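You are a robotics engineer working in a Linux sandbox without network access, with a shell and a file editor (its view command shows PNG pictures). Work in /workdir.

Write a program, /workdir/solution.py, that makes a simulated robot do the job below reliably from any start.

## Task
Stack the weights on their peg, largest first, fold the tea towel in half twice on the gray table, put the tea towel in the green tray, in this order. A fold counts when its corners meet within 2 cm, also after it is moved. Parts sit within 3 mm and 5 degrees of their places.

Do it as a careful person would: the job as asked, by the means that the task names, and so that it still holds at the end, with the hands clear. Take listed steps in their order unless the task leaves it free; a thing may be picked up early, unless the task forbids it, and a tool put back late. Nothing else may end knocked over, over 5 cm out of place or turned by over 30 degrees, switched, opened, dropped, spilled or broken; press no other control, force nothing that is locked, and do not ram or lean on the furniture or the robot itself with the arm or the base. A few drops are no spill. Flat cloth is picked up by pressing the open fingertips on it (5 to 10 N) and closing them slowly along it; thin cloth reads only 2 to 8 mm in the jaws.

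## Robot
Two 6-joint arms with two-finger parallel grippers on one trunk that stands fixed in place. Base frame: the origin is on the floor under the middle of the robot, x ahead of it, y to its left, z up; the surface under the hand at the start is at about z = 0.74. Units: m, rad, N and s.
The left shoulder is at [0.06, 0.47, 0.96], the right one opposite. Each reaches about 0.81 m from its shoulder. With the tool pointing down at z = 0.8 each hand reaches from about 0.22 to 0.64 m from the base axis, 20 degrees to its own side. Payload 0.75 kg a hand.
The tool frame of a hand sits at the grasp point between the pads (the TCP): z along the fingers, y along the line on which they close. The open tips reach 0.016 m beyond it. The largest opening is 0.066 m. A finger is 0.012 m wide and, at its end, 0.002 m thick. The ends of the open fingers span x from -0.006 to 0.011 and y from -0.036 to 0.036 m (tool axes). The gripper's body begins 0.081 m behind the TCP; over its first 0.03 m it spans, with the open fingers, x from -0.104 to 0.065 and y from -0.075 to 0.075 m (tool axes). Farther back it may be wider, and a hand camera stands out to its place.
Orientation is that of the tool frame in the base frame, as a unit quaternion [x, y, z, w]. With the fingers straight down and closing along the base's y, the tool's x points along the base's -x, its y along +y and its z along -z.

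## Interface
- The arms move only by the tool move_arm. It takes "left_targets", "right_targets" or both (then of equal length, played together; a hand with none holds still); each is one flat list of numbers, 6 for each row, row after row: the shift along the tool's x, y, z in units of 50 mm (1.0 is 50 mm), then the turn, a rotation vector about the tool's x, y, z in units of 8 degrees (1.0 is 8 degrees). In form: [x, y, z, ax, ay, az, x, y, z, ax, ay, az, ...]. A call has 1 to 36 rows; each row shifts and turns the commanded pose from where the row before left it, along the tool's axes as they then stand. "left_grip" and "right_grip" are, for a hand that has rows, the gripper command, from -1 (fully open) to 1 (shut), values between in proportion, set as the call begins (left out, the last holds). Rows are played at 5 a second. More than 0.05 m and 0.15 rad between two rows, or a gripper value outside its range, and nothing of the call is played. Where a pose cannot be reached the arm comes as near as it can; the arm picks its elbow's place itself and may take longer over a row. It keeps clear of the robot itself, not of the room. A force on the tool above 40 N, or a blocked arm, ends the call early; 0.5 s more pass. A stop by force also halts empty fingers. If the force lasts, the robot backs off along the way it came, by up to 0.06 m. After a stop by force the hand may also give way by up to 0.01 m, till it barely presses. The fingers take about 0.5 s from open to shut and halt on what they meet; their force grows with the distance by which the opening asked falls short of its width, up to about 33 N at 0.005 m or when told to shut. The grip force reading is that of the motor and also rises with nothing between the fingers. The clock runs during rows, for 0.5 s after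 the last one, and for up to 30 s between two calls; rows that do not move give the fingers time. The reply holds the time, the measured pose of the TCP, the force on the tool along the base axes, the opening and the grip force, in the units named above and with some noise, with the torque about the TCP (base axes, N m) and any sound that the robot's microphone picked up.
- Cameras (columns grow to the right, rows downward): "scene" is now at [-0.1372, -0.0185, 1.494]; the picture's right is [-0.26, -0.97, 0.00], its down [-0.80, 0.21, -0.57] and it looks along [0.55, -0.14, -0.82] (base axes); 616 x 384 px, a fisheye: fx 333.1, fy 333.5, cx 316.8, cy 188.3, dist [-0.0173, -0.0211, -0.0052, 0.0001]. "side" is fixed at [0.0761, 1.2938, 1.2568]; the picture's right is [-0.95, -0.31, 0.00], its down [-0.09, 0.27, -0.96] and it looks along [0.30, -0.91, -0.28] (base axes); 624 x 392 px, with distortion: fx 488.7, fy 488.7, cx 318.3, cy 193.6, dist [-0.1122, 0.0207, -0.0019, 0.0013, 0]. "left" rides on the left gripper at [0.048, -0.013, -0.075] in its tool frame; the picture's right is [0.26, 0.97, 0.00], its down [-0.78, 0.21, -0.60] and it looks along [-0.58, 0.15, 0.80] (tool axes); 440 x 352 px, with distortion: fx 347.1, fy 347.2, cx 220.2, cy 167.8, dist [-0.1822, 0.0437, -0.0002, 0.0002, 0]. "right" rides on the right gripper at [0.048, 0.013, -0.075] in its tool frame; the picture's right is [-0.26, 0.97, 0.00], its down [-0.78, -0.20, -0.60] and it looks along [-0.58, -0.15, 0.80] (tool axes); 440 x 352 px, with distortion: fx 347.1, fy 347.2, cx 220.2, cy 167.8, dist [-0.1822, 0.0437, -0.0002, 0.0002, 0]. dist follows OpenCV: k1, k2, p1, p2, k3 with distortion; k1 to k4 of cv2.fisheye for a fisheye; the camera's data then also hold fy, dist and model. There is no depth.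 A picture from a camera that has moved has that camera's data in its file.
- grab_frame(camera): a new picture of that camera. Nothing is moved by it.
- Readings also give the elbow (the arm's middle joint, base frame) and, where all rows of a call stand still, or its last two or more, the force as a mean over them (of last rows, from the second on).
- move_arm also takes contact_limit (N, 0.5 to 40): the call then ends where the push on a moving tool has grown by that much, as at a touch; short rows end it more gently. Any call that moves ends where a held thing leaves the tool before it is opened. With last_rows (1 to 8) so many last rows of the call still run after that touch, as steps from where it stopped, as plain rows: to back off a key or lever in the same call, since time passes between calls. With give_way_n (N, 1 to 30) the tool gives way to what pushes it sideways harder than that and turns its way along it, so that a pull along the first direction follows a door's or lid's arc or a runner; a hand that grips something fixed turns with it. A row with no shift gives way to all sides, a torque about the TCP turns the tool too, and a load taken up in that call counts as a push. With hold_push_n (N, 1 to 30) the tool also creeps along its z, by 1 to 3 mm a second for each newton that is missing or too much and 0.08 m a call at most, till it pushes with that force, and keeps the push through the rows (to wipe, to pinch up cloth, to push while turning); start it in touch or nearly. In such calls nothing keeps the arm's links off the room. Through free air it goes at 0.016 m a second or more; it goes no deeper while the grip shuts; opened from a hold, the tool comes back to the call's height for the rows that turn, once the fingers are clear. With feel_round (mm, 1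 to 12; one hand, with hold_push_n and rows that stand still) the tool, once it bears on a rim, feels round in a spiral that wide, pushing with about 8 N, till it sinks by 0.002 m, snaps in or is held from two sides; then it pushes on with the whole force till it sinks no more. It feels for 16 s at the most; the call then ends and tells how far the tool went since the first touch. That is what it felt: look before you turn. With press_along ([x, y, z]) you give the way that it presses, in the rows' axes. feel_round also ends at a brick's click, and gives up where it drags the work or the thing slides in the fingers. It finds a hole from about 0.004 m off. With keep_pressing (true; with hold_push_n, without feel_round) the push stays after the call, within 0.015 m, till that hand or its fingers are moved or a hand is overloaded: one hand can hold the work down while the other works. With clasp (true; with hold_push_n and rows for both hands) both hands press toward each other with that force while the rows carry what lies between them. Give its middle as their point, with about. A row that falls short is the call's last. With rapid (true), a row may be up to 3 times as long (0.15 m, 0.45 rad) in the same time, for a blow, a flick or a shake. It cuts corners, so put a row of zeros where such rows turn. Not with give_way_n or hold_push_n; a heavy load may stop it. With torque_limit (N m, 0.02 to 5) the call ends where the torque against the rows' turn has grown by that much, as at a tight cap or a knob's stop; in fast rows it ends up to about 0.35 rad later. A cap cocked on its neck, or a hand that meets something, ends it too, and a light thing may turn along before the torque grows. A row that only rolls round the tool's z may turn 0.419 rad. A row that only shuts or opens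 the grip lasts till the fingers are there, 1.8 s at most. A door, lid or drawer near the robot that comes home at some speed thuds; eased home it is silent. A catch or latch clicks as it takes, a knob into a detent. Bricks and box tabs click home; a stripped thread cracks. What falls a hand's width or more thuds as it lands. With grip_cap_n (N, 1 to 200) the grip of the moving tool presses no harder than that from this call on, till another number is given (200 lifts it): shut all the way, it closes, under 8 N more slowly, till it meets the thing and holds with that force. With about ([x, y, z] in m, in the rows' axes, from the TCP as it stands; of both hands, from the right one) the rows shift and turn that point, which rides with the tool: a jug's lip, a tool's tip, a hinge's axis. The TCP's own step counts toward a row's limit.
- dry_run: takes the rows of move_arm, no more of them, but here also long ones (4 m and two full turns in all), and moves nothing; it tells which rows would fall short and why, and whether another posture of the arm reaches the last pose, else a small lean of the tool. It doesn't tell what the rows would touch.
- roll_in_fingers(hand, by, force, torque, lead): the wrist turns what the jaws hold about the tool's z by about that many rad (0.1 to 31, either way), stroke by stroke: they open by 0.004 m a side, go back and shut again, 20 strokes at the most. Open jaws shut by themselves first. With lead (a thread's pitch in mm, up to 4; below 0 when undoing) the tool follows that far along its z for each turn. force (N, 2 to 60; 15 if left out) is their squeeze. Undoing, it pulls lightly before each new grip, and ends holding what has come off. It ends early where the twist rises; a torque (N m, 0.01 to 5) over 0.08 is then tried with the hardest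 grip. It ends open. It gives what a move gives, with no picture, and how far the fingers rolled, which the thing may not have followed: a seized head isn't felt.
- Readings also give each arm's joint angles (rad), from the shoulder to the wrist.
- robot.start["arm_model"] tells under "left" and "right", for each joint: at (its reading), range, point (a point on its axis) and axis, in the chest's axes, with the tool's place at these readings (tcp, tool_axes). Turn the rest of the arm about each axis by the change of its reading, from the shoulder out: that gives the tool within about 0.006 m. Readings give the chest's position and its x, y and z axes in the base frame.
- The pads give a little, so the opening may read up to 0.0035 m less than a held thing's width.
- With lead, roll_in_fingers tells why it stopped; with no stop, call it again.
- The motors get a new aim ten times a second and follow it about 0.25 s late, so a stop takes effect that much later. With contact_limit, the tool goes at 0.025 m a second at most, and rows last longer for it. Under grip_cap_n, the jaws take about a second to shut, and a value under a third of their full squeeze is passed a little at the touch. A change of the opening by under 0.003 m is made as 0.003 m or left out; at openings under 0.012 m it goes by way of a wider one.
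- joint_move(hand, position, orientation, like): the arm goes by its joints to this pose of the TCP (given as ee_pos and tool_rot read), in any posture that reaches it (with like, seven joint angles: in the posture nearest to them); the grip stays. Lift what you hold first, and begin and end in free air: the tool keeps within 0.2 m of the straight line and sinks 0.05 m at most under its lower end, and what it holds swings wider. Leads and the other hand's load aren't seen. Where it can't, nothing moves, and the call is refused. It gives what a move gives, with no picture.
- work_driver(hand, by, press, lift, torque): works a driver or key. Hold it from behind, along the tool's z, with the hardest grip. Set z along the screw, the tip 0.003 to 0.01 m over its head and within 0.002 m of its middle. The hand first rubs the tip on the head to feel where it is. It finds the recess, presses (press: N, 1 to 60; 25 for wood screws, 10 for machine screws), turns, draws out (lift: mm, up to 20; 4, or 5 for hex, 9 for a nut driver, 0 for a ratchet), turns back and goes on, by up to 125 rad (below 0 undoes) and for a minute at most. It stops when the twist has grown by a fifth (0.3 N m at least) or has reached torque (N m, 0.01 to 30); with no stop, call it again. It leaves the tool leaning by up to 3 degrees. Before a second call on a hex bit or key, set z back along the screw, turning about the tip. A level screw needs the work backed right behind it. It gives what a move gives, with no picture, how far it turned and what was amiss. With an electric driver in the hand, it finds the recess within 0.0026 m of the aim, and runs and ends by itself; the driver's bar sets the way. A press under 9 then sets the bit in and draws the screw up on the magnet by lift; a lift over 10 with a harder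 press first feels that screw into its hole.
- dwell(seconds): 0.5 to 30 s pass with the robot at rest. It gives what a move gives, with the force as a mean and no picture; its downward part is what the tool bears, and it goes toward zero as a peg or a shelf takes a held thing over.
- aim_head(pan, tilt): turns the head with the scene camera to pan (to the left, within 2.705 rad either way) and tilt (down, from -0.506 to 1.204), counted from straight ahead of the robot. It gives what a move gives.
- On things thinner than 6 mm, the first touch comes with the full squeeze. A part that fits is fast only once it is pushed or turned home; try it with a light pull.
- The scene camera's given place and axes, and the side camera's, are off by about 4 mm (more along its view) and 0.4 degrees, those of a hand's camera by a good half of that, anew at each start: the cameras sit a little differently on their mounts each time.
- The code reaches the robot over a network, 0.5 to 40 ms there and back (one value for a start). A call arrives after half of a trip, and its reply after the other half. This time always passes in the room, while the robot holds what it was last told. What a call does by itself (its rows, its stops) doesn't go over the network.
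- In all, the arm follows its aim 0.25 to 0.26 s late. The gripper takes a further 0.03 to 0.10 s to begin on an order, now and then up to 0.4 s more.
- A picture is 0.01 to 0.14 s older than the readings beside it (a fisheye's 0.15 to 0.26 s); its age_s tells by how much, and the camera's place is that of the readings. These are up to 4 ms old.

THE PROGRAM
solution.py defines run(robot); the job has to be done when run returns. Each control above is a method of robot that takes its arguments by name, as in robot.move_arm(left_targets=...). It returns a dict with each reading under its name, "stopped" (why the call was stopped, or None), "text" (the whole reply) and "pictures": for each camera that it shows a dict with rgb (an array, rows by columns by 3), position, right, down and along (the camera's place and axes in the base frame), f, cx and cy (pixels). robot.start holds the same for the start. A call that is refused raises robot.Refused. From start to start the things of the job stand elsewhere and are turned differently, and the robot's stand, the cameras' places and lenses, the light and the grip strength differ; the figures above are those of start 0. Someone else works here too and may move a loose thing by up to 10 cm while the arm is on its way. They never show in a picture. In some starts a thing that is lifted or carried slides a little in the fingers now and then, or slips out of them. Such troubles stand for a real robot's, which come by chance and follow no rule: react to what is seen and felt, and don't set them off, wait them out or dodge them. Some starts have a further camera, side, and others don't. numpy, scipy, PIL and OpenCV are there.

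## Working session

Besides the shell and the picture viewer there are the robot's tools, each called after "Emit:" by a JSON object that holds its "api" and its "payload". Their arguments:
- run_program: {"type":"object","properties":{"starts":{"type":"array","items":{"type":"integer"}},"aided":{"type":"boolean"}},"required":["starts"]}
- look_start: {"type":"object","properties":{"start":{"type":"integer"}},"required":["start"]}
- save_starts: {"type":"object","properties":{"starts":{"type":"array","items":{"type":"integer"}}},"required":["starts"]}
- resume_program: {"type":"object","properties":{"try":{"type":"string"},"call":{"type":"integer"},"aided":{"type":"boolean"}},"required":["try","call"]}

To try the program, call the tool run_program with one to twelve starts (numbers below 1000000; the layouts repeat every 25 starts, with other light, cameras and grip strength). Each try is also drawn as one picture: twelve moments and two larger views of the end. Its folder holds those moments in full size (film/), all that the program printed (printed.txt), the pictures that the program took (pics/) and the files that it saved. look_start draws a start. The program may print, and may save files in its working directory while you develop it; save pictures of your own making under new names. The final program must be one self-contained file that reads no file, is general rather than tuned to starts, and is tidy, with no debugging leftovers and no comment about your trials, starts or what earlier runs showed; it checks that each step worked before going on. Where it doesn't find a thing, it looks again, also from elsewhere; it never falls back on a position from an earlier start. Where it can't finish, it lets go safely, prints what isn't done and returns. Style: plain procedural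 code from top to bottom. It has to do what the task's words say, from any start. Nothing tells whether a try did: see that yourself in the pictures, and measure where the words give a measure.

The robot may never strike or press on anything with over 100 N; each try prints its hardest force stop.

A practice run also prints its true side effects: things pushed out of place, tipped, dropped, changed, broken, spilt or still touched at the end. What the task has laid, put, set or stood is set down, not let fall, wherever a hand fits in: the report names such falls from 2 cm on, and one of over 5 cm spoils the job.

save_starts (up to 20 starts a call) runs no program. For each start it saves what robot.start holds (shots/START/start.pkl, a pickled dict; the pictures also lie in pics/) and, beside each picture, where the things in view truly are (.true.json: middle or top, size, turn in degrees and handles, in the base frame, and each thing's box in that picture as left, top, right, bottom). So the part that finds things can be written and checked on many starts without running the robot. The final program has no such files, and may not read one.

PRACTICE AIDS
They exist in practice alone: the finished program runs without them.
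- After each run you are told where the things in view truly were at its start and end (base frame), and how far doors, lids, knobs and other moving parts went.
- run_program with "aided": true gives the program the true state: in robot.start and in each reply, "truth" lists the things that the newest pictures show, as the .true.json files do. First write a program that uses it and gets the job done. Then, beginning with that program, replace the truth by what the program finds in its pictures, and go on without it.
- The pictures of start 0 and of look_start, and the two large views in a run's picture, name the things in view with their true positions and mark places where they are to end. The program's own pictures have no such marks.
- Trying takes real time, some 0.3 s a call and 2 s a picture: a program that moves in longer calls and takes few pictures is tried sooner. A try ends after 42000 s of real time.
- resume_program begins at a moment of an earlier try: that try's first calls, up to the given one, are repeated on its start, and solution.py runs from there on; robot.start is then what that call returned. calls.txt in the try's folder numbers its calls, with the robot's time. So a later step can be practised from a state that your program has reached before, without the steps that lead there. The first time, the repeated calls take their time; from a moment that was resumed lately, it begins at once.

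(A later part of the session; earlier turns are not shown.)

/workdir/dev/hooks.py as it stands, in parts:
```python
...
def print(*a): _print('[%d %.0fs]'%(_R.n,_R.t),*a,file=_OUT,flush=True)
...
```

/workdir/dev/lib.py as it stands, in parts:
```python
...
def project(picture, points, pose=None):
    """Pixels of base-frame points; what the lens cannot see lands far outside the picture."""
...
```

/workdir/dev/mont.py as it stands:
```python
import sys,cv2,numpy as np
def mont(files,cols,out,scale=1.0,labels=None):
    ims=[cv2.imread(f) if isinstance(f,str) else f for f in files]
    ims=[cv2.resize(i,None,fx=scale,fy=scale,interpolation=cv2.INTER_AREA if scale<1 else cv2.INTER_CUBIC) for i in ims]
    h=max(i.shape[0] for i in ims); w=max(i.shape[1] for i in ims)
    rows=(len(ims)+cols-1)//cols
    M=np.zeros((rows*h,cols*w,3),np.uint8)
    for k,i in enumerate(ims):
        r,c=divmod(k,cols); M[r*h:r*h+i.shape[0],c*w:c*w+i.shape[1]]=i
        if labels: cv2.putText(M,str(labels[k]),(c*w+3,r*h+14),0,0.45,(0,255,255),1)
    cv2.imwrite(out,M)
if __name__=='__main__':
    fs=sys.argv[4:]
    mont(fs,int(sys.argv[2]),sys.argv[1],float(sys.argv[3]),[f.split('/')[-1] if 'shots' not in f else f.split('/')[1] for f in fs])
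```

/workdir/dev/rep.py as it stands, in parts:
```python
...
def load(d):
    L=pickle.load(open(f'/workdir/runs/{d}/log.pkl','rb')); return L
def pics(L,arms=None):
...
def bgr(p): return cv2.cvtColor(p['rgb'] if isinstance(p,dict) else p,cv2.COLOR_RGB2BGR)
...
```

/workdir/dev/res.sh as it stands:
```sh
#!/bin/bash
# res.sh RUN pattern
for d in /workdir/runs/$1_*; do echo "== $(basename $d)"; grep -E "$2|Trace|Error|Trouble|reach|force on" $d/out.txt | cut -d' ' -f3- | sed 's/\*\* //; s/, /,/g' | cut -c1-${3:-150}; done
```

Emit:
{"api": "run_program", "payload": {"starts": [0,2,5,7,8,9,10,13,15,24], "aided": true}}

```text
start 0: the program ran to its end; ended at 114 s after 117 calls; force stops 0; side effects: none; picture: runs/018_start0/film.png
truly, at the start (base frame, m): peg stand middle [0.592, 0.283, 0.795], turned -162.0 degrees; blue pattern weight middle [0.38, 0.424, 0.756], turned 70.0 degrees; orange pattern weight middle [0.428, 0.293, 0.756], turned 91.0 degrees; purple pattern weight middle [0.285, 0.287, 0.754], turned -162.0 degrees; yellow pattern weight middle [0.531, 0.411, 0.756], turned -64.0 degrees; red pattern weight middle [0.619, 0.416, 0.747], turned -62.0 degrees; tea towel middle [0.482, -0.017, 0.741], its own corners [[0.321, 0.213, 0.741], [0.322, -0.23, 0.741], [0.637, -0.24, 0.742], [0.637, 0.203, 0.741]], 100% lying open; gray table top [0.632, -0.18, 0.74], turned 90.0 degrees; linen tray top [0.487, -0.432, 0.744], turned -101.0 degrees; weights board middle [0.442, 0.338, 0.744], turned 91.0 degrees
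truly, at the end (base frame, m): peg stand middle [0.592, 0.283, 0.795], turned -162.0 degrees; blue pattern weight middle [0.38, 0.424, 0.756], turned 70.0 degrees; orange pattern weight middle [0.428, 0.293, 0.756], turned 91.0 degrees; purple pattern weight middle [0.285, 0.287, 0.754], turned -162.0 degrees; yellow pattern weight middle [0.531, 0.411, 0.756], turned -64.0 degrees; red pattern weight middle [0.619, 0.416, 0.747], turned -62.0 degrees; tea towel middle [0.376, 0.097, 0.746], its own corners [[0.374, -0.038, 0.746], [0.344, -0.032, 0.741], [0.375, -0.06, 0.741], [0.36, 0.185, 0.762]], 31% lying open; gray table top [0.632, -0.18, 0.74], turned 90.0 degrees; linen tray top [0.486, -0.434, 0.744], turned -101.0 degrees; green tray middle [0.486, -0.434, 0.755], turned -101.0 degrees; weights board middle [0.442, 0.338, 0.744], turned 91.0 degrees

start 2: the program ran to its end; ended at 104 s after 99 calls; force stops 0; side effects: none; picture: runs/018_start2/film.png
truly, at the start (base frame, m): peg stand middle [0.672, 0.369, 0.793], turned 82.0 degrees; blue pattern weight middle [0.34, 0.391, 0.753], turned 134.0 degrees; orange pattern weight middle [0.497, 0.255, 0.756], turned -150.0 degrees; purple pattern weight middle [0.423, 0.314, 0.756], turned -87.0 degrees; yellow pattern weight middle [0.49, 0.383, 0.756], turned 88.0 degrees; red pattern weight middle [0.546, 0.4, 0.756], turned 56.0 degrees; tea towel middle [0.557, -0.019, 0.741], its own corners [[0.396, 0.211, 0.741], [0.397, -0.232, 0.741], [0.712, -0.242, 0.742], [0.712, 0.201, 0.741]], 100% lying open; gray table top [0.682, -0.18, 0.74], turned 90.0 degrees; linen tray top [0.644, -0.425, 0.744], turned -99.0 degrees; weights board middle [0.503, 0.338, 0.744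], turned 88.0 degrees
truly, at the end (base frame, m): peg stand middle [0.672, 0.369, 0.793], turned 82.0 degrees; blue pattern weight middle [0.34, 0.391, 0.753], turned 134.0 degrees; orange pattern weight middle [0.497, 0.255, 0.756], turned -150.0 degrees; purple pattern weight middle [0.423, 0.314, 0.756], turned -87.0 degrees; yellow pattern weight middle [0.49, 0.383, 0.756], turned 88.0 degrees; red pattern weight middle [0.546, 0.4, 0.756], turned 56.0 degrees; tea towel middle [0.378, 0.088, 0.746], its own corners [[0.308, -0.032, 0.744], [0.301, -0.019, 0.741], [0.339, -0.063, 0.741], [0.373, 0.185, 0.76]], 31% lying open; gray table top [0.682, -0.18, 0.74], turned 90.0 degrees; linen tray top [0.644, -0.425, 0.744], turned -99.0 degrees; weights board middle [0.503, 0.338, 0.744], turned 88.0 degrees

start 5: the program ran to its end; ended at 95 s after 94 calls; force stops 3, the hardest at 52 N; side effects: none; picture: runs/018_start5/film.png
truly, at the start (base frame, m): peg stand middle [0.636, 0.272, 0.795], turned -80.0 degrees; blue pattern weight middle [0.335, 0.278, 0.753], turned -98.0 degrees; orange pattern weight middle [0.522, 0.19, 0.754], turned 65.0 degrees; purple pattern weight middle [0.47, 0.297, 0.756], turned 167.0 degrees; yellow pattern weight middle [0.568, 0.359, 0.756], turned -22.0 degrees; red pattern weight middle [0.376, 0.19, 0.752], turned -35.0 degrees; tea towel middle [0.521, -0.053, 0.741], its own corners [[0.359, 0.177, 0.741], [0.361, -0.267, 0.741], [0.677, -0.276, 0.742], [0.675, 0.167, 0.741]], 100% lying open; gray table top [0.682, -0.23, 0.74], turned 90.0 degrees; linen tray top [0.599, -0.489, 0.744], turned -84.0 degrees
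truly, at the end (base frame, m): peg stand middle [0.636, 0.272, 0.795], turned -80.0 degrees; blue pattern weight middle [0.335, 0.278, 0.753], turned -98.0 degrees; orange pattern weight middle [0.522, 0.19, 0.754], turned 65.0 degrees; purple pattern weight middle [0.47, 0.297, 0.756], turned 167.0 degrees; yellow pattern weight middle [0.568, 0.359, 0.756], turned -22.0 degrees; red pattern weight middle [0.376, 0.19, 0.752], turned -35.0 degrees; tea towel middle [0.597, -0.478, 0.75], its own corners [[0.53, -0.365, 0.763], [0.551, -0.366, 0.762], [0.484, -0.463, 0.774], [0.551, -0.363, 0.775]], 31% lying open; gray table top [0.682, -0.23, 0.74], turned 90.0 degrees; linen tray top [0.599, -0.489, 0.744], turned -84.0 degrees; green tray middle [0.599, -0.489, 0.755], turned -84.0 degrees; weights board middle [0.502, 0.295, 0.744], turned 90.0 degrees

start 7: the program ran to its end; ended at 113 s after 121 calls; force stops 0; side effects: none; picture: runs/018_start7/film.png
truly, at the start (base frame, m): peg stand middle [0.614, 0.397, 0.793], turned 98.0 degrees; blue pattern weight middle [0.425, 0.473, 0.756], turned -80.0 degrees; orange pattern weight middle [0.384, 0.398, 0.756], turned 10.0 degrees; purple pattern weight middle [0.352, 0.486, 0.756], turned -63.0 degrees; yellow pattern weight middle [0.485, 0.329, 0.752], turned 12.0 degrees; red pattern weight middle [0.546, 0.526, 0.756], turned 92.0 degrees; tea towel middle [0.471, 0.097, 0.741], its own corners [[0.309, 0.327, 0.741], [0.311, -0.116, 0.741], [0.627, -0.126, 0.742], [0.625, 0.318, 0.741]], 100% lying open; gray table top [0.632, -0.08, 0.74], turned 90.0 degrees; linen tray top [0.494, -0.308, 0.744], turned -109.0 degrees; weights board middle [0.446, 0.438, 0.744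], turned 92.0 degrees
truly, at the end (base frame, m): peg stand middle [0.614, 0.397, 0.793], turned 99.0 degrees; blue pattern weight middle [0.425, 0.473, 0.756], turned -80.0 degrees; orange pattern weight middle [0.384, 0.398, 0.756], turned 10.0 degrees; purple pattern weight middle [0.352, 0.486, 0.756], turned -63.0 degrees; yellow pattern weight middle [0.485, 0.328, 0.752], turned 9.0 degrees; red pattern weight middle [0.546, 0.526, 0.756], turned 92.0 degrees; tea towel middle [0.452, -0.214, 0.759], its own corners [[0.383, -0.408, 0.747], [0.339, -0.061, 0.741], [0.336, -0.034, 0.741], [0.392, -0.392, 0.747]], 37% lying open; gray table top [0.632, -0.08, 0.74], turned 90.0 degrees; linen tray top [0.492, -0.313, 0.744], turned -109.0 degrees; green tray middle [0.492, -0.313, 0.755], turned -109.0 degrees; weights board middle [0.446, 0.438, 0.744], turned 92.0 degrees

start 8: the program ran to its end; ended at 60 s after 47 calls; force stops 0; side effects: tea towel is still touched; picture: runs/018_start8/film.png
truly, at the start (base frame, m): peg stand middle [0.597, 0.278, 0.792], turned -97.0 degrees; blue pattern weight middle [0.297, 0.421, 0.755], turned 11.0 degrees; orange pattern weight middle [0.418, 0.283, 0.753], turned -77.0 degrees; purple pattern weight middle [0.289, 0.319, 0.753], turned -33.0 degrees; yellow pattern weight middle [0.443, 0.368, 0.756], turned 48.0 degrees; red pattern weight middle [0.541, 0.384, 0.756], turned -114.0 degrees; tea towel middle [0.471, 0.047, 0.741], its own corners [[0.309, 0.277, 0.741], [0.311, -0.167, 0.741], [0.627, -0.176, 0.742], [0.625, 0.267, 0.741]], 100% lying open; gray table top [0.632, -0.13, 0.74], turned 90.0 degrees; linen tray top [0.594, -0.374, 0.744], turned -68.0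 degrees; weights board middle [0.452, 0.395, 0.744], turned 90.0 degrees
truly, at the end (base frame, m): peg stand middle [0.588, 0.279, 0.792], turned -128.0 degrees; blue pattern weight middle [0.297, 0.421, 0.755], turned 11.0 degrees; orange pattern weight middle [0.419, 0.282, 0.752], turned -75.0 degrees; purple pattern weight middle [0.289, 0.319, 0.753], turned -33.0 degrees; yellow pattern weight middle [0.443, 0.368, 0.756], turned 48.0 degrees; red pattern weight middle [0.541, 0.384, 0.756], turned -114.0 degrees; tea towel middle [0.379, -0.091, 0.744], its own corners [[0.327, 0.138, 0.741], [0.31, -0.3, 0.743], [0.313, -0.315, 0.741], [0.319, 0.123, 0.741]], 50% lying open; gray table top [0.632, -0.13, 0.74], turned 90.0 degrees; linen tray top [0.594, -0.374, 0.744], turned -68.0 degrees; weights board middle [0.452, 0.395, 0.744], turned 90.0 degrees; green tray middle [0.594, -0.374, 0.755], turned -68.0 degrees

start 9: the program ran to its end; ended at 56 s after 47 calls; force stops 0; side effects: none; picture: runs/018_start9/film.png
truly, at the start (base frame, m): peg stand middle [0.317, 0.406, 0.795], turned -172.0 degrees; blue pattern weight middle [0.456, 0.31, 0.756], turned -177.0 degrees; orange pattern weight middle [0.614, 0.393, 0.753], turned 12.0 degrees; purple pattern weight middle [0.338, 0.278, 0.756], turned -174.0 degrees; yellow pattern weight middle [0.613, 0.316, 0.753], turned -90.0 degrees; red pattern weight middle [0.427, 0.252, 0.756], turned -97.0 degrees; tea towel middle [0.479, -0.013, 0.741], its own corners [[0.314, 0.214, 0.741], [0.323, -0.229, 0.741], [0.638, -0.233, 0.742], [0.63, 0.209, 0.741]], 100% lying open; gray table top [0.632, -0.18, 0.74], turned 90.0 degrees; linen tray top [0.591,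 -0.407, 0.744], turned -66.0 degrees; weights board middle [0.452, 0.345, 0.744], turned 90.0 degrees
truly, at the end (base frame, m): peg stand middle [0.317, 0.406, 0.795], turned -172.0 degrees; blue pattern weight middle [0.456, 0.31, 0.756], turned -177.0 degrees; orange pattern weight middle [0.614, 0.393, 0.753], turned 12.0 degrees; purple pattern weight middle [0.338, 0.278, 0.756], turned -174.0 degrees; yellow pattern weight middle [0.613, 0.316, 0.753], turned -90.0 degrees; red pattern weight middle [0.427, 0.252, 0.756], turned -97.0 degrees; tea towel middle [0.382, -0.087, 0.742], its own corners [[0.318, 0.143, 0.741], [0.301, -0.295, 0.742], [0.304, -0.307, 0.741], [0.32, 0.13, 0.741]], 52% lying open; gray table top [0.632, -0.18, 0.74], turned 90.0 degrees; linen tray top [0.591, -0.407, 0.744], turned -66.0 degrees; weights board middle [0.452, 0.345, 0.744], turned 90.0 degrees; green tray middle [0.591, -0.407, 0.755], turned -66.0 degrees

start 10: the program ran to its end; ended at 51 s after 43 calls; force stops 0; side effects: none; picture: runs/018_start10/film.png
truly, at the start (base frame, m): peg stand middle [0.617, 0.24, 0.792], turned -57.0 degrees; blue pattern weight middle [0.453, 0.34, 0.756], turned 21.0 degrees; orange pattern weight middle [0.442, 0.24, 0.754], turned 91.0 degrees; purple pattern weight middle [0.294, 0.302, 0.754], turned 67.0 degrees; yellow pattern weight middle [0.615, 0.379, 0.752], turned -8.0 degrees; red pattern weight middle [0.538, 0.448, 0.753], turned -175.0 degrees; tea towel middle [0.471, -0.003, 0.741], its own corners [[0.309, 0.227, 0.741], [0.311, -0.217, 0.741], [0.627, -0.226, 0.742], [0.625, 0.217, 0.741]], 100% lying open; gray table top [0.632, -0.18, 0.74], turned 90.0 degrees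; linen tray top [0.613, -0.431, 0.744], turned -102.0 degrees
truly, at the end (base frame, m): peg stand middle [0.615, 0.238, 0.792], turned -58.0 degrees; blue pattern weight middle [0.453, 0.34, 0.756], turned 21.0 degrees; orange pattern weight middle [0.442, 0.24, 0.754], turned 91.0 degrees; purple pattern weight middle [0.294, 0.302, 0.754], turned 67.0 degrees; yellow pattern weight middle [0.615, 0.379, 0.752], turned -8.0 degrees; red pattern weight middle [0.538, 0.448, 0.753], turned -175.0 degrees; tea towel middle [0.39, -0.088, 0.742], its own corners [[0.326, 0.145, 0.741], [0.308, -0.294, 0.742], [0.311, -0.308, 0.741], [0.332, 0.131, 0.741]], 53% lying open; gray table top [0.632, -0.18, 0.74], turned 90.0 degrees; linen tray top [0.613, -0.431, 0.744], turned -102.0 degrees; weights board middle [0.451, 0.343, 0.744], turned 92.0 degrees; green tray middle [0.613, -0.431, 0.755], turned -102.0 degrees

start 13: the program ran to its end; ended at 86 s after 93 calls; force stops 1, the hardest at 40 N; side effects: none; picture: runs/018_start13/film.png
truly, at the start (base frame, m): peg stand middle [0.38, 0.297, 0.795], turned -177.0 degrees; blue pattern weight middle [0.484, 0.282, 0.756], turned -167.0 degrees; orange pattern weight middle [0.391, 0.135, 0.755], turned 71.0 degrees; purple pattern weight middle [0.299, 0.328, 0.756], turned 85.0 degrees; yellow pattern weight middle [0.292, 0.262, 0.756], turned -17.0 degrees; red pattern weight middle [0.565, 0.159, 0.754], turned -138.0 degrees; tea towel middle [0.421, -0.103, 0.741], its own corners [[0.259, 0.127, 0.741], [0.262, -0.316, 0.741], [0.577, -0.326, 0.742], [0.575, 0.118, 0.741]], 100% lying open; gray table top [0.582, -0.28, 0.74], turned 90.0 degrees; linen tray top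 [0.484, -0.544, 0.744], turned -67.0 degrees; weights board middle [0.413, 0.234, 0.744], turned 87.0 degrees
truly, at the end (base frame, m): peg stand middle [0.38, 0.297, 0.795], turned -177.0 degrees; blue pattern weight middle [0.484, 0.282, 0.756], turned -167.0 degrees; orange pattern weight middle [0.391, 0.135, 0.755], turned 71.0 degrees; purple pattern weight middle [0.299, 0.328, 0.756], turned 85.0 degrees; yellow pattern weight middle [0.292, 0.262, 0.756], turned -17.0 degrees; red pattern weight middle [0.565, 0.159, 0.754], turned -138.0 degrees; tea towel middle [0.487, -0.55, 0.75], its own corners [[0.38, -0.468, 0.745], [0.384, -0.477, 0.757], [0.4, -0.48, 0.756], [0.384, -0.478, 0.745]], 26% lying open; gray table top [0.582, -0.28, 0.74], turned 90.0 degrees; linen tray top [0.484, -0.544, 0.744], turned -67.0 degrees; green tray middle [0.484, -0.544, 0.755], turned -67.0 degrees; weights board middle [0.413, 0.234, 0.744], turned 87.0 degrees

start 15: the program ran to its end; ended at 122 s after 118 calls; force stops 0; side effects: none; picture: runs/018_start15/film.png
truly, at the start (base frame, m): peg stand middle [0.54, 0.232, 0.793], turned 91.0 degrees; blue pattern weight middle [0.32, 0.391, 0.756], turned 89.0 degrees; orange pattern weight middle [0.369, 0.316, 0.756], turned 165.0 degrees; purple pattern weight middle [0.29, 0.321, 0.756], turned 108.0 degrees; yellow pattern weight middle [0.407, 0.428, 0.756], turned -141.0 degrees; red pattern weight middle [0.301, 0.257, 0.756], turned 171.0 degrees; tea towel middle [0.421, -0.003, 0.741], its own corners [[0.259, 0.227, 0.741], [0.261, -0.217, 0.741], [0.577, -0.226, 0.742], [0.575, 0.217, 0.741]], 100% lying open; gray table top [0.582, -0.18, 0.74], turned 90.0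 degrees; linen tray top [0.437, -0.404, 0.744], turned -102.0 degrees; weights board middle [0.419, 0.344, 0.744], turned 89.0 degrees
truly, at the end (base frame, m): peg stand middle [0.54, 0.23, 0.793], turned 91.0 degrees; blue pattern weight middle [0.32, 0.391, 0.756], turned 89.0 degrees; orange pattern weight middle [0.369, 0.316, 0.756], turned 165.0 degrees; purple pattern weight middle [0.29, 0.321, 0.756], turned 108.0 degrees; yellow pattern weight middle [0.407, 0.428, 0.756], turned -141.0 degrees; red pattern weight middle [0.301, 0.257, 0.756], turned 171.0 degrees; tea towel middle [0.42, -0.3, 0.753], its own corners [[0.282, -0.394, 0.772], [0.362, -0.116, 0.741], [0.362, -0.104, 0.741], [0.401, -0.457, 0.747]], 46% lying open; gray table top [0.582, -0.18, 0.74], turned 90.0 degrees; linen tray top [0.437, -0.404, 0.744], turned -102.0 degrees; green tray middle [0.437, -0.404, 0.755], turned -102.0 degrees; weights board middle [0.419, 0.344, 0.744], turned 89.0 degrees

start 24: the program ran to its end; ended at 87 s after 92 calls; force stops 0; side effects: none; picture: runs/018_start24/film.png
truly, at the start (base frame, m): peg stand middle [0.591, 0.307, 0.795], turned 87.0 degrees; blue pattern weight middle [0.301, 0.292, 0.756], turned 16.0 degrees; orange pattern weight middle [0.465, 0.177, 0.756], turned 170.0 degrees; purple pattern weight middle [0.366, 0.218, 0.756], turned 107.0 degrees; yellow pattern weight middle [0.292, 0.181, 0.755], turned -12.0 degrees; red pattern weight middle [0.578, 0.192, 0.756], turned 101.0 degrees; tea towel middle [0.466, -0.12, 0.741], its own corners [[0.305, 0.11, 0.741], [0.306, -0.333, 0.741], [0.622, -0.343, 0.742], [0.62, 0.1, 0.741]], 100% lying open; gray table top [0.632, -0.28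, 0.74], turned 90.0 degrees; linen tray top [0.553, -0.553, 0.744], turned -90.0 degrees; weights board middle [0.447, 0.244, 0.744], turned 89.0 degrees
truly, at the end (base frame, m): peg stand middle [0.591, 0.307, 0.795], turned 87.0 degrees; blue pattern weight middle [0.301, 0.292, 0.756], turned 16.0 degrees; orange pattern weight middle [0.465, 0.177, 0.756], turned 170.0 degrees; purple pattern weight middle [0.366, 0.218, 0.756], turned 107.0 degrees; yellow pattern weight middle [0.292, 0.181, 0.755], turned -12.0 degrees; red pattern weight middle [0.578, 0.192, 0.756], turned 101.0 degrees; tea towel middle [0.551, -0.54, 0.753], its own corners [[0.493, -0.42, 0.773], [0.518, -0.424, 0.773], [0.42, -0.557, 0.76], [0.518, -0.417, 0.785]], 34% lying open; gray table top [0.632, -0.28, 0.74], turned 90.0 degrees; linen tray top [0.553, -0.553, 0.744], turned -90.0 degrees; green tray middle [0.553, -0.553, 0.755], turned -90.0 degrees; weights board middle [0.447, 0.244, 0.744], turned 89.0 degrees
```

```bash
cd /workdir; dev/res.sh 018 '\*\* (fold1|shut|fold2|tray)' 130
```

```text
== 018_start0
fold1 pairs [[-5,15,0],[-4,12,1]] e [-3,441,-1] spread 455 at [310,-91] 0.785 0.51 [65.9,65.5]
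shut moved [[7,-1,3],[-2,3,0],[-1,1,0],[0,-2,0]] 0.786 0.5 [1.9]
fold2 pairs [[-73,-219,-14],[-22,36,0]] e [37,110,11] spread 247 at [341,8] 0.77 0.31 [65.9,61.8]
shut moved [[55,8,7],[35,-4,0],[45,4,0],[-34,10,3]] 0.769 0.31 [1.5]
tray pairs [[14,-223,-16],[-31,28,0]] e [8,120,13] spread 246 at [365,11] 0.769 0.31 [62.2,20.0]
== 018_start10
fold1 pairs [[-6,14,0],[-3,14,1]] e [21,441,-1] spread 455 at [313,-81] 0.756 0.53 [66.1,65.5]
shut moved [[-1,-2,0],[0,0,0],[0,0,0],[-1,-2,0]] 0.756 0.53 [0.0]
== 018_start13
fold1 pairs [[-2,13,0],[-5,13,1]] e [-4,442,-1] spread 455 at [307,-113] 0.757 0.53 [65.8,65.8]
shut moved [[-2,-13,0],[14,-9,14],[10,20,0],[-2,-13,0]] 0.766 0.5 [4.2]
fold2 pairs [[-2,13,0],[-16,26,-5]] e [-8,15,-15] spread 42 at [306,27] 0.78 0.26 [65.8,66.0]
   [call 65 stopped: stopped in row 6 (right hand): the force on the tool passed its limit at 40 N (the readings are from after th
shut pairs [[-2,12,0],[-18,25,-5]] e [-9,16,-15] spread 42 at [306,26] 0.78 0.26 [3.9]
tray pairs [[-4,10,0],[-16,3,1]] e [-10,5,-12] spread 26 at [387,-477] 0.774 0.26 [65.8,20.3]
== 018_start15
fold1 pairs [[-7,12,0],[-4,13,0]] e [-9,440,-17] spread 453 at [316,-91] 0.777 0.52 [66.0,65.8]
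shut moved [[14,-4,0],[-1,0,1],[-1,1,0],[20,-3,0]] 0.776 0.5 [2.6]
fold2 pairs [[-52,-95,-6],[-3,12,1]] e [34,20,4] spread 108 at [319,-24] 0.763 0.27 [65.5,62.4]
shut moved [[4,0,-1],[5,-1,0],[5,-1,0],[-5,5,-3]] 0.772 0.27 [2.3]
tray pairs [[-119,63,25],[0,-12,0]] e [-21,-316,19] spread 355 at [352,-271] 0.784 0.46 [61.9,20.0]
== 018_start2
fold1 pairs [[-1,18,0],[-19,16,0]] e [-7,442,0] spread 459 at [311,-92] 0.757 0.52 [65.9,65.6]
   [call 39 right hand out of reach,approached as far as the arm can: row 1 (row 1: the arm can't take that pose from this posture
shut moved [[-10,-28,0],[0,1,0],[-1,1,0],[-1,-7,0]] 0.761 0.51 [1.9]
fold2 pairs [[-69,-215,-19],[-37,46,0]] e [22,116,13] spread 251 at [327,16] 0.775 0.31 [65.9,61.8]
shut moved [[3,1,0],[2,0,0],[3,2,0],[-1,3,-3]] 0.774 0.31 [0.0]
== 018_start24
fold1 pairs [[-2,13,0],[-5,14,1]] e [6,442,-1] spread 456 at [306,-107] 0.757 0.53 [66.0,66.0]
shut moved [[-3,-10,0],[7,-8,16],[-4,-2,0],[-2,-10,0]] 0.757 0.52 [6.7]
fold2 pairs [[-25,-11,0],[102,204,59]] e [42,114,21] spread 251 at [273,7] 0.768 0.39 [66.0,66.0]
shut pairs [[-25,-11,0],[103,207,56]] e [43,117,20] spread 255 at [273,6] 0.767 0.39 [2.0]
tray pairs [[-25,-3,-12],[98,133,13]] e [36,72,13] spread 173 at [486,-457] 0.787 0.34 [66.0,20.0]
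== 018_start5
fold1 pairs [[-3,14,0],[-4,13,1]] e [19,442,-1] spread 455 at [314,-105] 0.756 0.53 [66.0,66.0]
shut moved [[-2,-5,0],[12,0,18],[3,-3,0],[-2,-4,0]] 0.759 0.52 [3.5]
fold2 pairs [[-22,-15,0],[39,156,103]] e [8,90,42] spread 203 at [308,15] 0.768 0.32 [66.0,65.5]
   [call 65 stopped: stopped in row 4 (right hand): the force on the tool passed its limit at 52 N (the readings are from after th
   [call 67 stopped: stopped in row 4 (right hand): the force on the tool passed its limit at 48 N (the readings are from after th
   [call 68 stopped: stopped in row 3 (right hand): the force on the tool passed its limit at 43 N (the readings are from after th
shut pairs [[-22,-15,0],[37,157,104]] e [8,91,43] spread 204 at [308,14] 0.767 0.32 [2.0]
tray pairs [[-21,-2,-12],[67,97,-12]] e [23,51,1] spread 120 at [539,-393] 0.776 0.31 [66.0,20.0]
== 018_start7
fold1 pairs [[-6,13,0],[-7,13,1]] e [-1,443,-1] spread 456 at [312,-90] 0.776 0.5 [65.7,66.0]
shut moved [[7,6,2],[-3,6,0],[-3,6,0],[5,3,2]] 0.776 0.5 [2.5]
fold2 pairs [[-5,-20,-2],[-8,16,2]] e [4,-8,3] spread 26 at [303,-37] 0.764 0.27 [66.0,66.0]
shut moved [[-3,7,12],[0,3,-1],[3,4,0],[-2,5,2]] 0.765 0.26 [2.8]
tray pairs [[-9,-16,0],[3,-27,0]] e [50,-353,6] spread 377 at [364,-224] 0.788 0.37 [62.0,19.8]
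== 018_start8
fold1 pairs [[-4,16,0],[-2,14,2]] e [-9,442,-1] spread 457 at [311,-89] 0.784 0.52 [65.7,66.0]
shut moved [[24,-2,0],[-3,3,0],[-2,2,0],[12,-1,0]] 0.784 0.5 [0.0]
== 018_start9
fold1 pairs [[-5,12,0],[-3,12,1]] e [20,441,-1] spread 453 at [311,-84] 0.756 0.53 [65.6,66.0]
shut moved [[-1,-3,0],[1,0,0],[1,0,0],[-4,-4,0]] 0.756 0.52 [0.0]
```

```bash
cd /workdir; grep -v "\*\* up" runs/018_start7/out.txt | sed -n 5,20p | cut -c1-170;  sed -n 5,13p runs/018_start9/out.txt | cut -c1-170; cd dev; cat > tags.py <<'E'
import sys,re
from rep import *
# tags.py RUN starts tags(regex) cams cols scale
run,starts,pat,cams,cols,scale=sys.argv[1:7]; ims=[];lb=[]
for s in starts.split(','):
    r=f'{run}_start{s}'; arms,P=pics(load(r))
    for l in open(f'/workdir/runs/{r}/out.txt'):
        m=re.match(r'\[(\d+) \d+s\] \*\* (\S+)',l)
        if m and re.fullmatch(pat,m[2]) and (len(sys.argv)<8 or int(sys.argv[7])<=int(m[1])<=int(sys.argv[8])):
            for cam in cams.split(','):
                Q=[p for p in P if p['hand']==cam and int(m[1])-4<p['call']<=int(m[1])]
                if not Q: continue
                p=Q[-1]; im=bgr(p); c=np.array(p['T']['tea towel']['middle']) if 'tea towel' in p['T'] else [.42,-.05,.78]; px=project(p,[c])[0]
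                if cam in('side','scene'):
                    k=int(p['f']*.5/np.linalg.norm(c-p['pose'][:3,3])); im=cv2.resize(cv2.getRectSubPix(im,(k,int(k*.8)),(float(px[0]),float(px[1]))),(440,352),interpolation=cv2.INTER_CUBIC)
                im=np.clip(im*(235/np.percentile(im,98)),0,255).astype(np.uint8)
                ims.append(im); lb.append(f'{s} {m[2]} {cam} {p["call"]}')
print(len(ims)); mont(ims,int(cols),'/workdir/view/a.png',float(scale),lb)
E
python3 tags.py 018 7,9,0,15 'arch|in|shut' left,right 6 0.7 0 52
```

```text
[26 37s] press2 l [377.5 113.1  -0. ] t-0.6,0.4 w66.0 F[-0.3 -0.7 10.1] |
[30 42s] shut  l [377.5 114.6  -0.4] t-0.8,0.5 w30.4 F[ 0.3  0.  15.3] |
[33 42s] ** arch moved [[19, 5, 0], [-3, 6, 0], [-3, 6, 0], [19, 4, 0]] 0.776 0.47 [30.4, 66.0]
[35 48s] ready l [383.7 129.8  15.1] t-37.3,-12.8 w44.6 F[-1.9  2.6  2.4] |
[38 48s] ** arch moved [[8, 5, 0], [-3, 6, 0], [-3, 6, 0], [9, 4, 0]] 0.776 0.49 [44.6, 66.0]
[39 50s] in l [384.   93.6  15.1] t-37.3,-12.6 w44.6 F[-1.8  1.9  2.9] |
[42 50s] ** in moved [[11, 2, 0], [-3, 6, 0], [-3, 6, 0], [9, 1, 0]] 0.776 0.49 [44.6, 66.0]
[48 56s] sandwich l [383.3 108.3   6.7] t-37.5,-12.8 w2.5 F[-0.2 -0.3  3.4] |
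[50 56s] ** shut moved [[7, 6, 2], [-3, 6, 0], [-3, 6, 0], [5, 3, 2]] 0.776 0.5 [2.5]
[65 65s] ** half pairs [[-9, -5, 15], [-8, 16, 2]] e [8, 80, 103] spread 141 at [305, 7] 0.856 0.28 [2.2, 66.0]
[66 68s] down l [374.6 -12.   14.1] t0.1,-17.0 w2.2 F[-2.5  5.6  1. ] |
[70 68s] ** down pairs [[-8, -6, 16], [-8, 15, 2]] e [4, 6, 28] spread 39 at [303, -31] 0.779 0.26 [2.2, 66.0]
[76 71s] ** fold2 pairs [[-5, -20, -2], [-8, 16, 2]] e [4, -8, 3] spread 26 at [303, -37] 0.764 0.27 [66.0, 66.0]
[80 79s] press2 l [374.3 -13.4   4.4] t-0.3,-34.6 w66.0 F[ 0.4 -0.3  8.9] |
[83 84s] shut  l [374.2 -13.1   4.2] t-0.3,-34.4 w44.3 F[-1.6  1.7 12.6] |
[84 85s] ready r [372.5 -32.1  21.3] t37.8,-6.5 w45.0 F[-2.1 -2.5  2.3] |
[26 38s] press2 r [364.3 111.9   7.5] t0.0,-34.8 w66.0 F[ 0.7  2.2 11.4] |
[29 42s] shut  r [364.6 111.7   7.5] t0.1,-34.7 w42.4 F[ 0.8  0.7 12.8] |
[30 43s] ready l [368.6 131.3  21.5] t-37.8,-12.9 w44.6 F[-2.2  1.2  2.4] |
[33 43s] ** arch moved [[7, -5, 0], [1, 0, 0], [1, 0, 0], [12, -3, 0]] 0.761 0.51 [44.6, 42.4]
[34 46s] in l [367.8 100.1  18.1] t-37.5,-12.2 w44.6 F[-1.9  6.2 -1. ] |
[37 46s] ** in moved [[12, -4, 9], [1, 0, 0], [1, 0, 0], [13, -3, 0]] 0.757 0.5 [44.6, 42.4]
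[45 56s] sandwich l [365.7 112.7   6.3] t-37.7,-12.6 w0.0 F[ 1.5 -1.   1.5] |
[47 56s] ** shut moved [[-1, -3, 0], [1, 0, 0], [1, 0, 0], [-4, -4, 0]] 0.756 0.52 [0.0]
[47 56s] real 335 s, cpu 2 sTraceback (most recent call last):
  File "/workdir/dev/tags.py", line 13, in <module>
    p=Q[-1]; im=bgr(p); c=np.array(p['T']['tea towel']['middle']) if 'tea towel' in p['T'] else [.42,-.05,.78]; px=project(p,[c])[0]
                                   ~~~~~~~~~~~~~~~~~~~^^^^^^^^^^
KeyError: 'middle'
```

View /workdir/view/a.png

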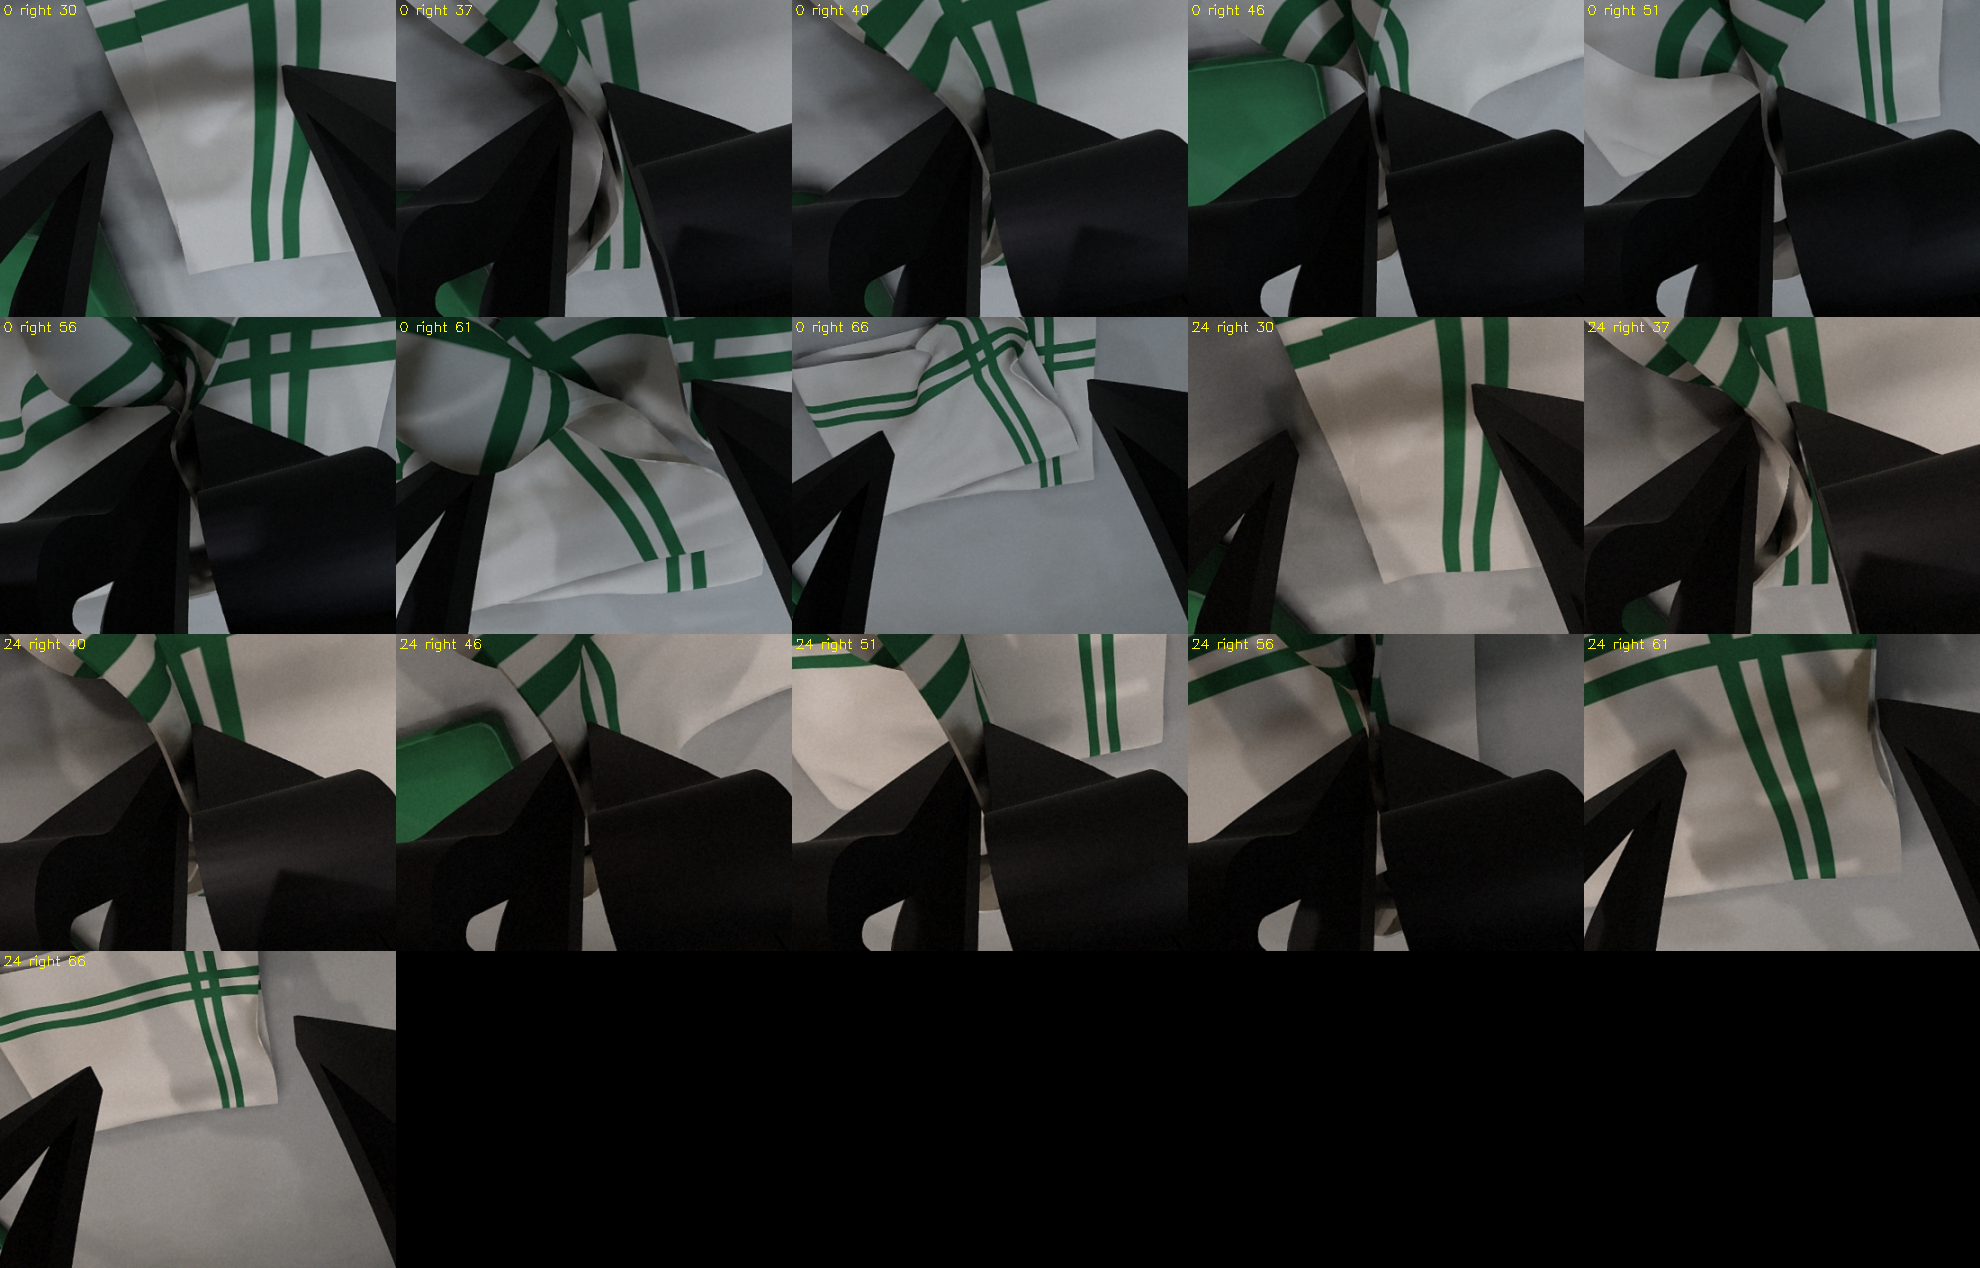

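```bash
cd /workdir/dev; sed -i "s/c=np.array(p\['T'\]\['tea towel'\]\['middle'\]) if 'tea towel' in p\['T'\] else \[.42,-.05,.78\]/T=p['T']['tea towel']; c=np.mean(T['corners'],0); c[2]=(T['top_z']+.76)\/2/" tags.py; sed -i 's/^ims=\[\]//; 3a import os; os.path.exists("/workdir/view/a.png") and os.remove("/workdir/view/a.png")' tags.py; python3 tags.py 018 7,9,0,15 'arch|in|shut' left,right 6 0.7 0 52
```

```text
22
```

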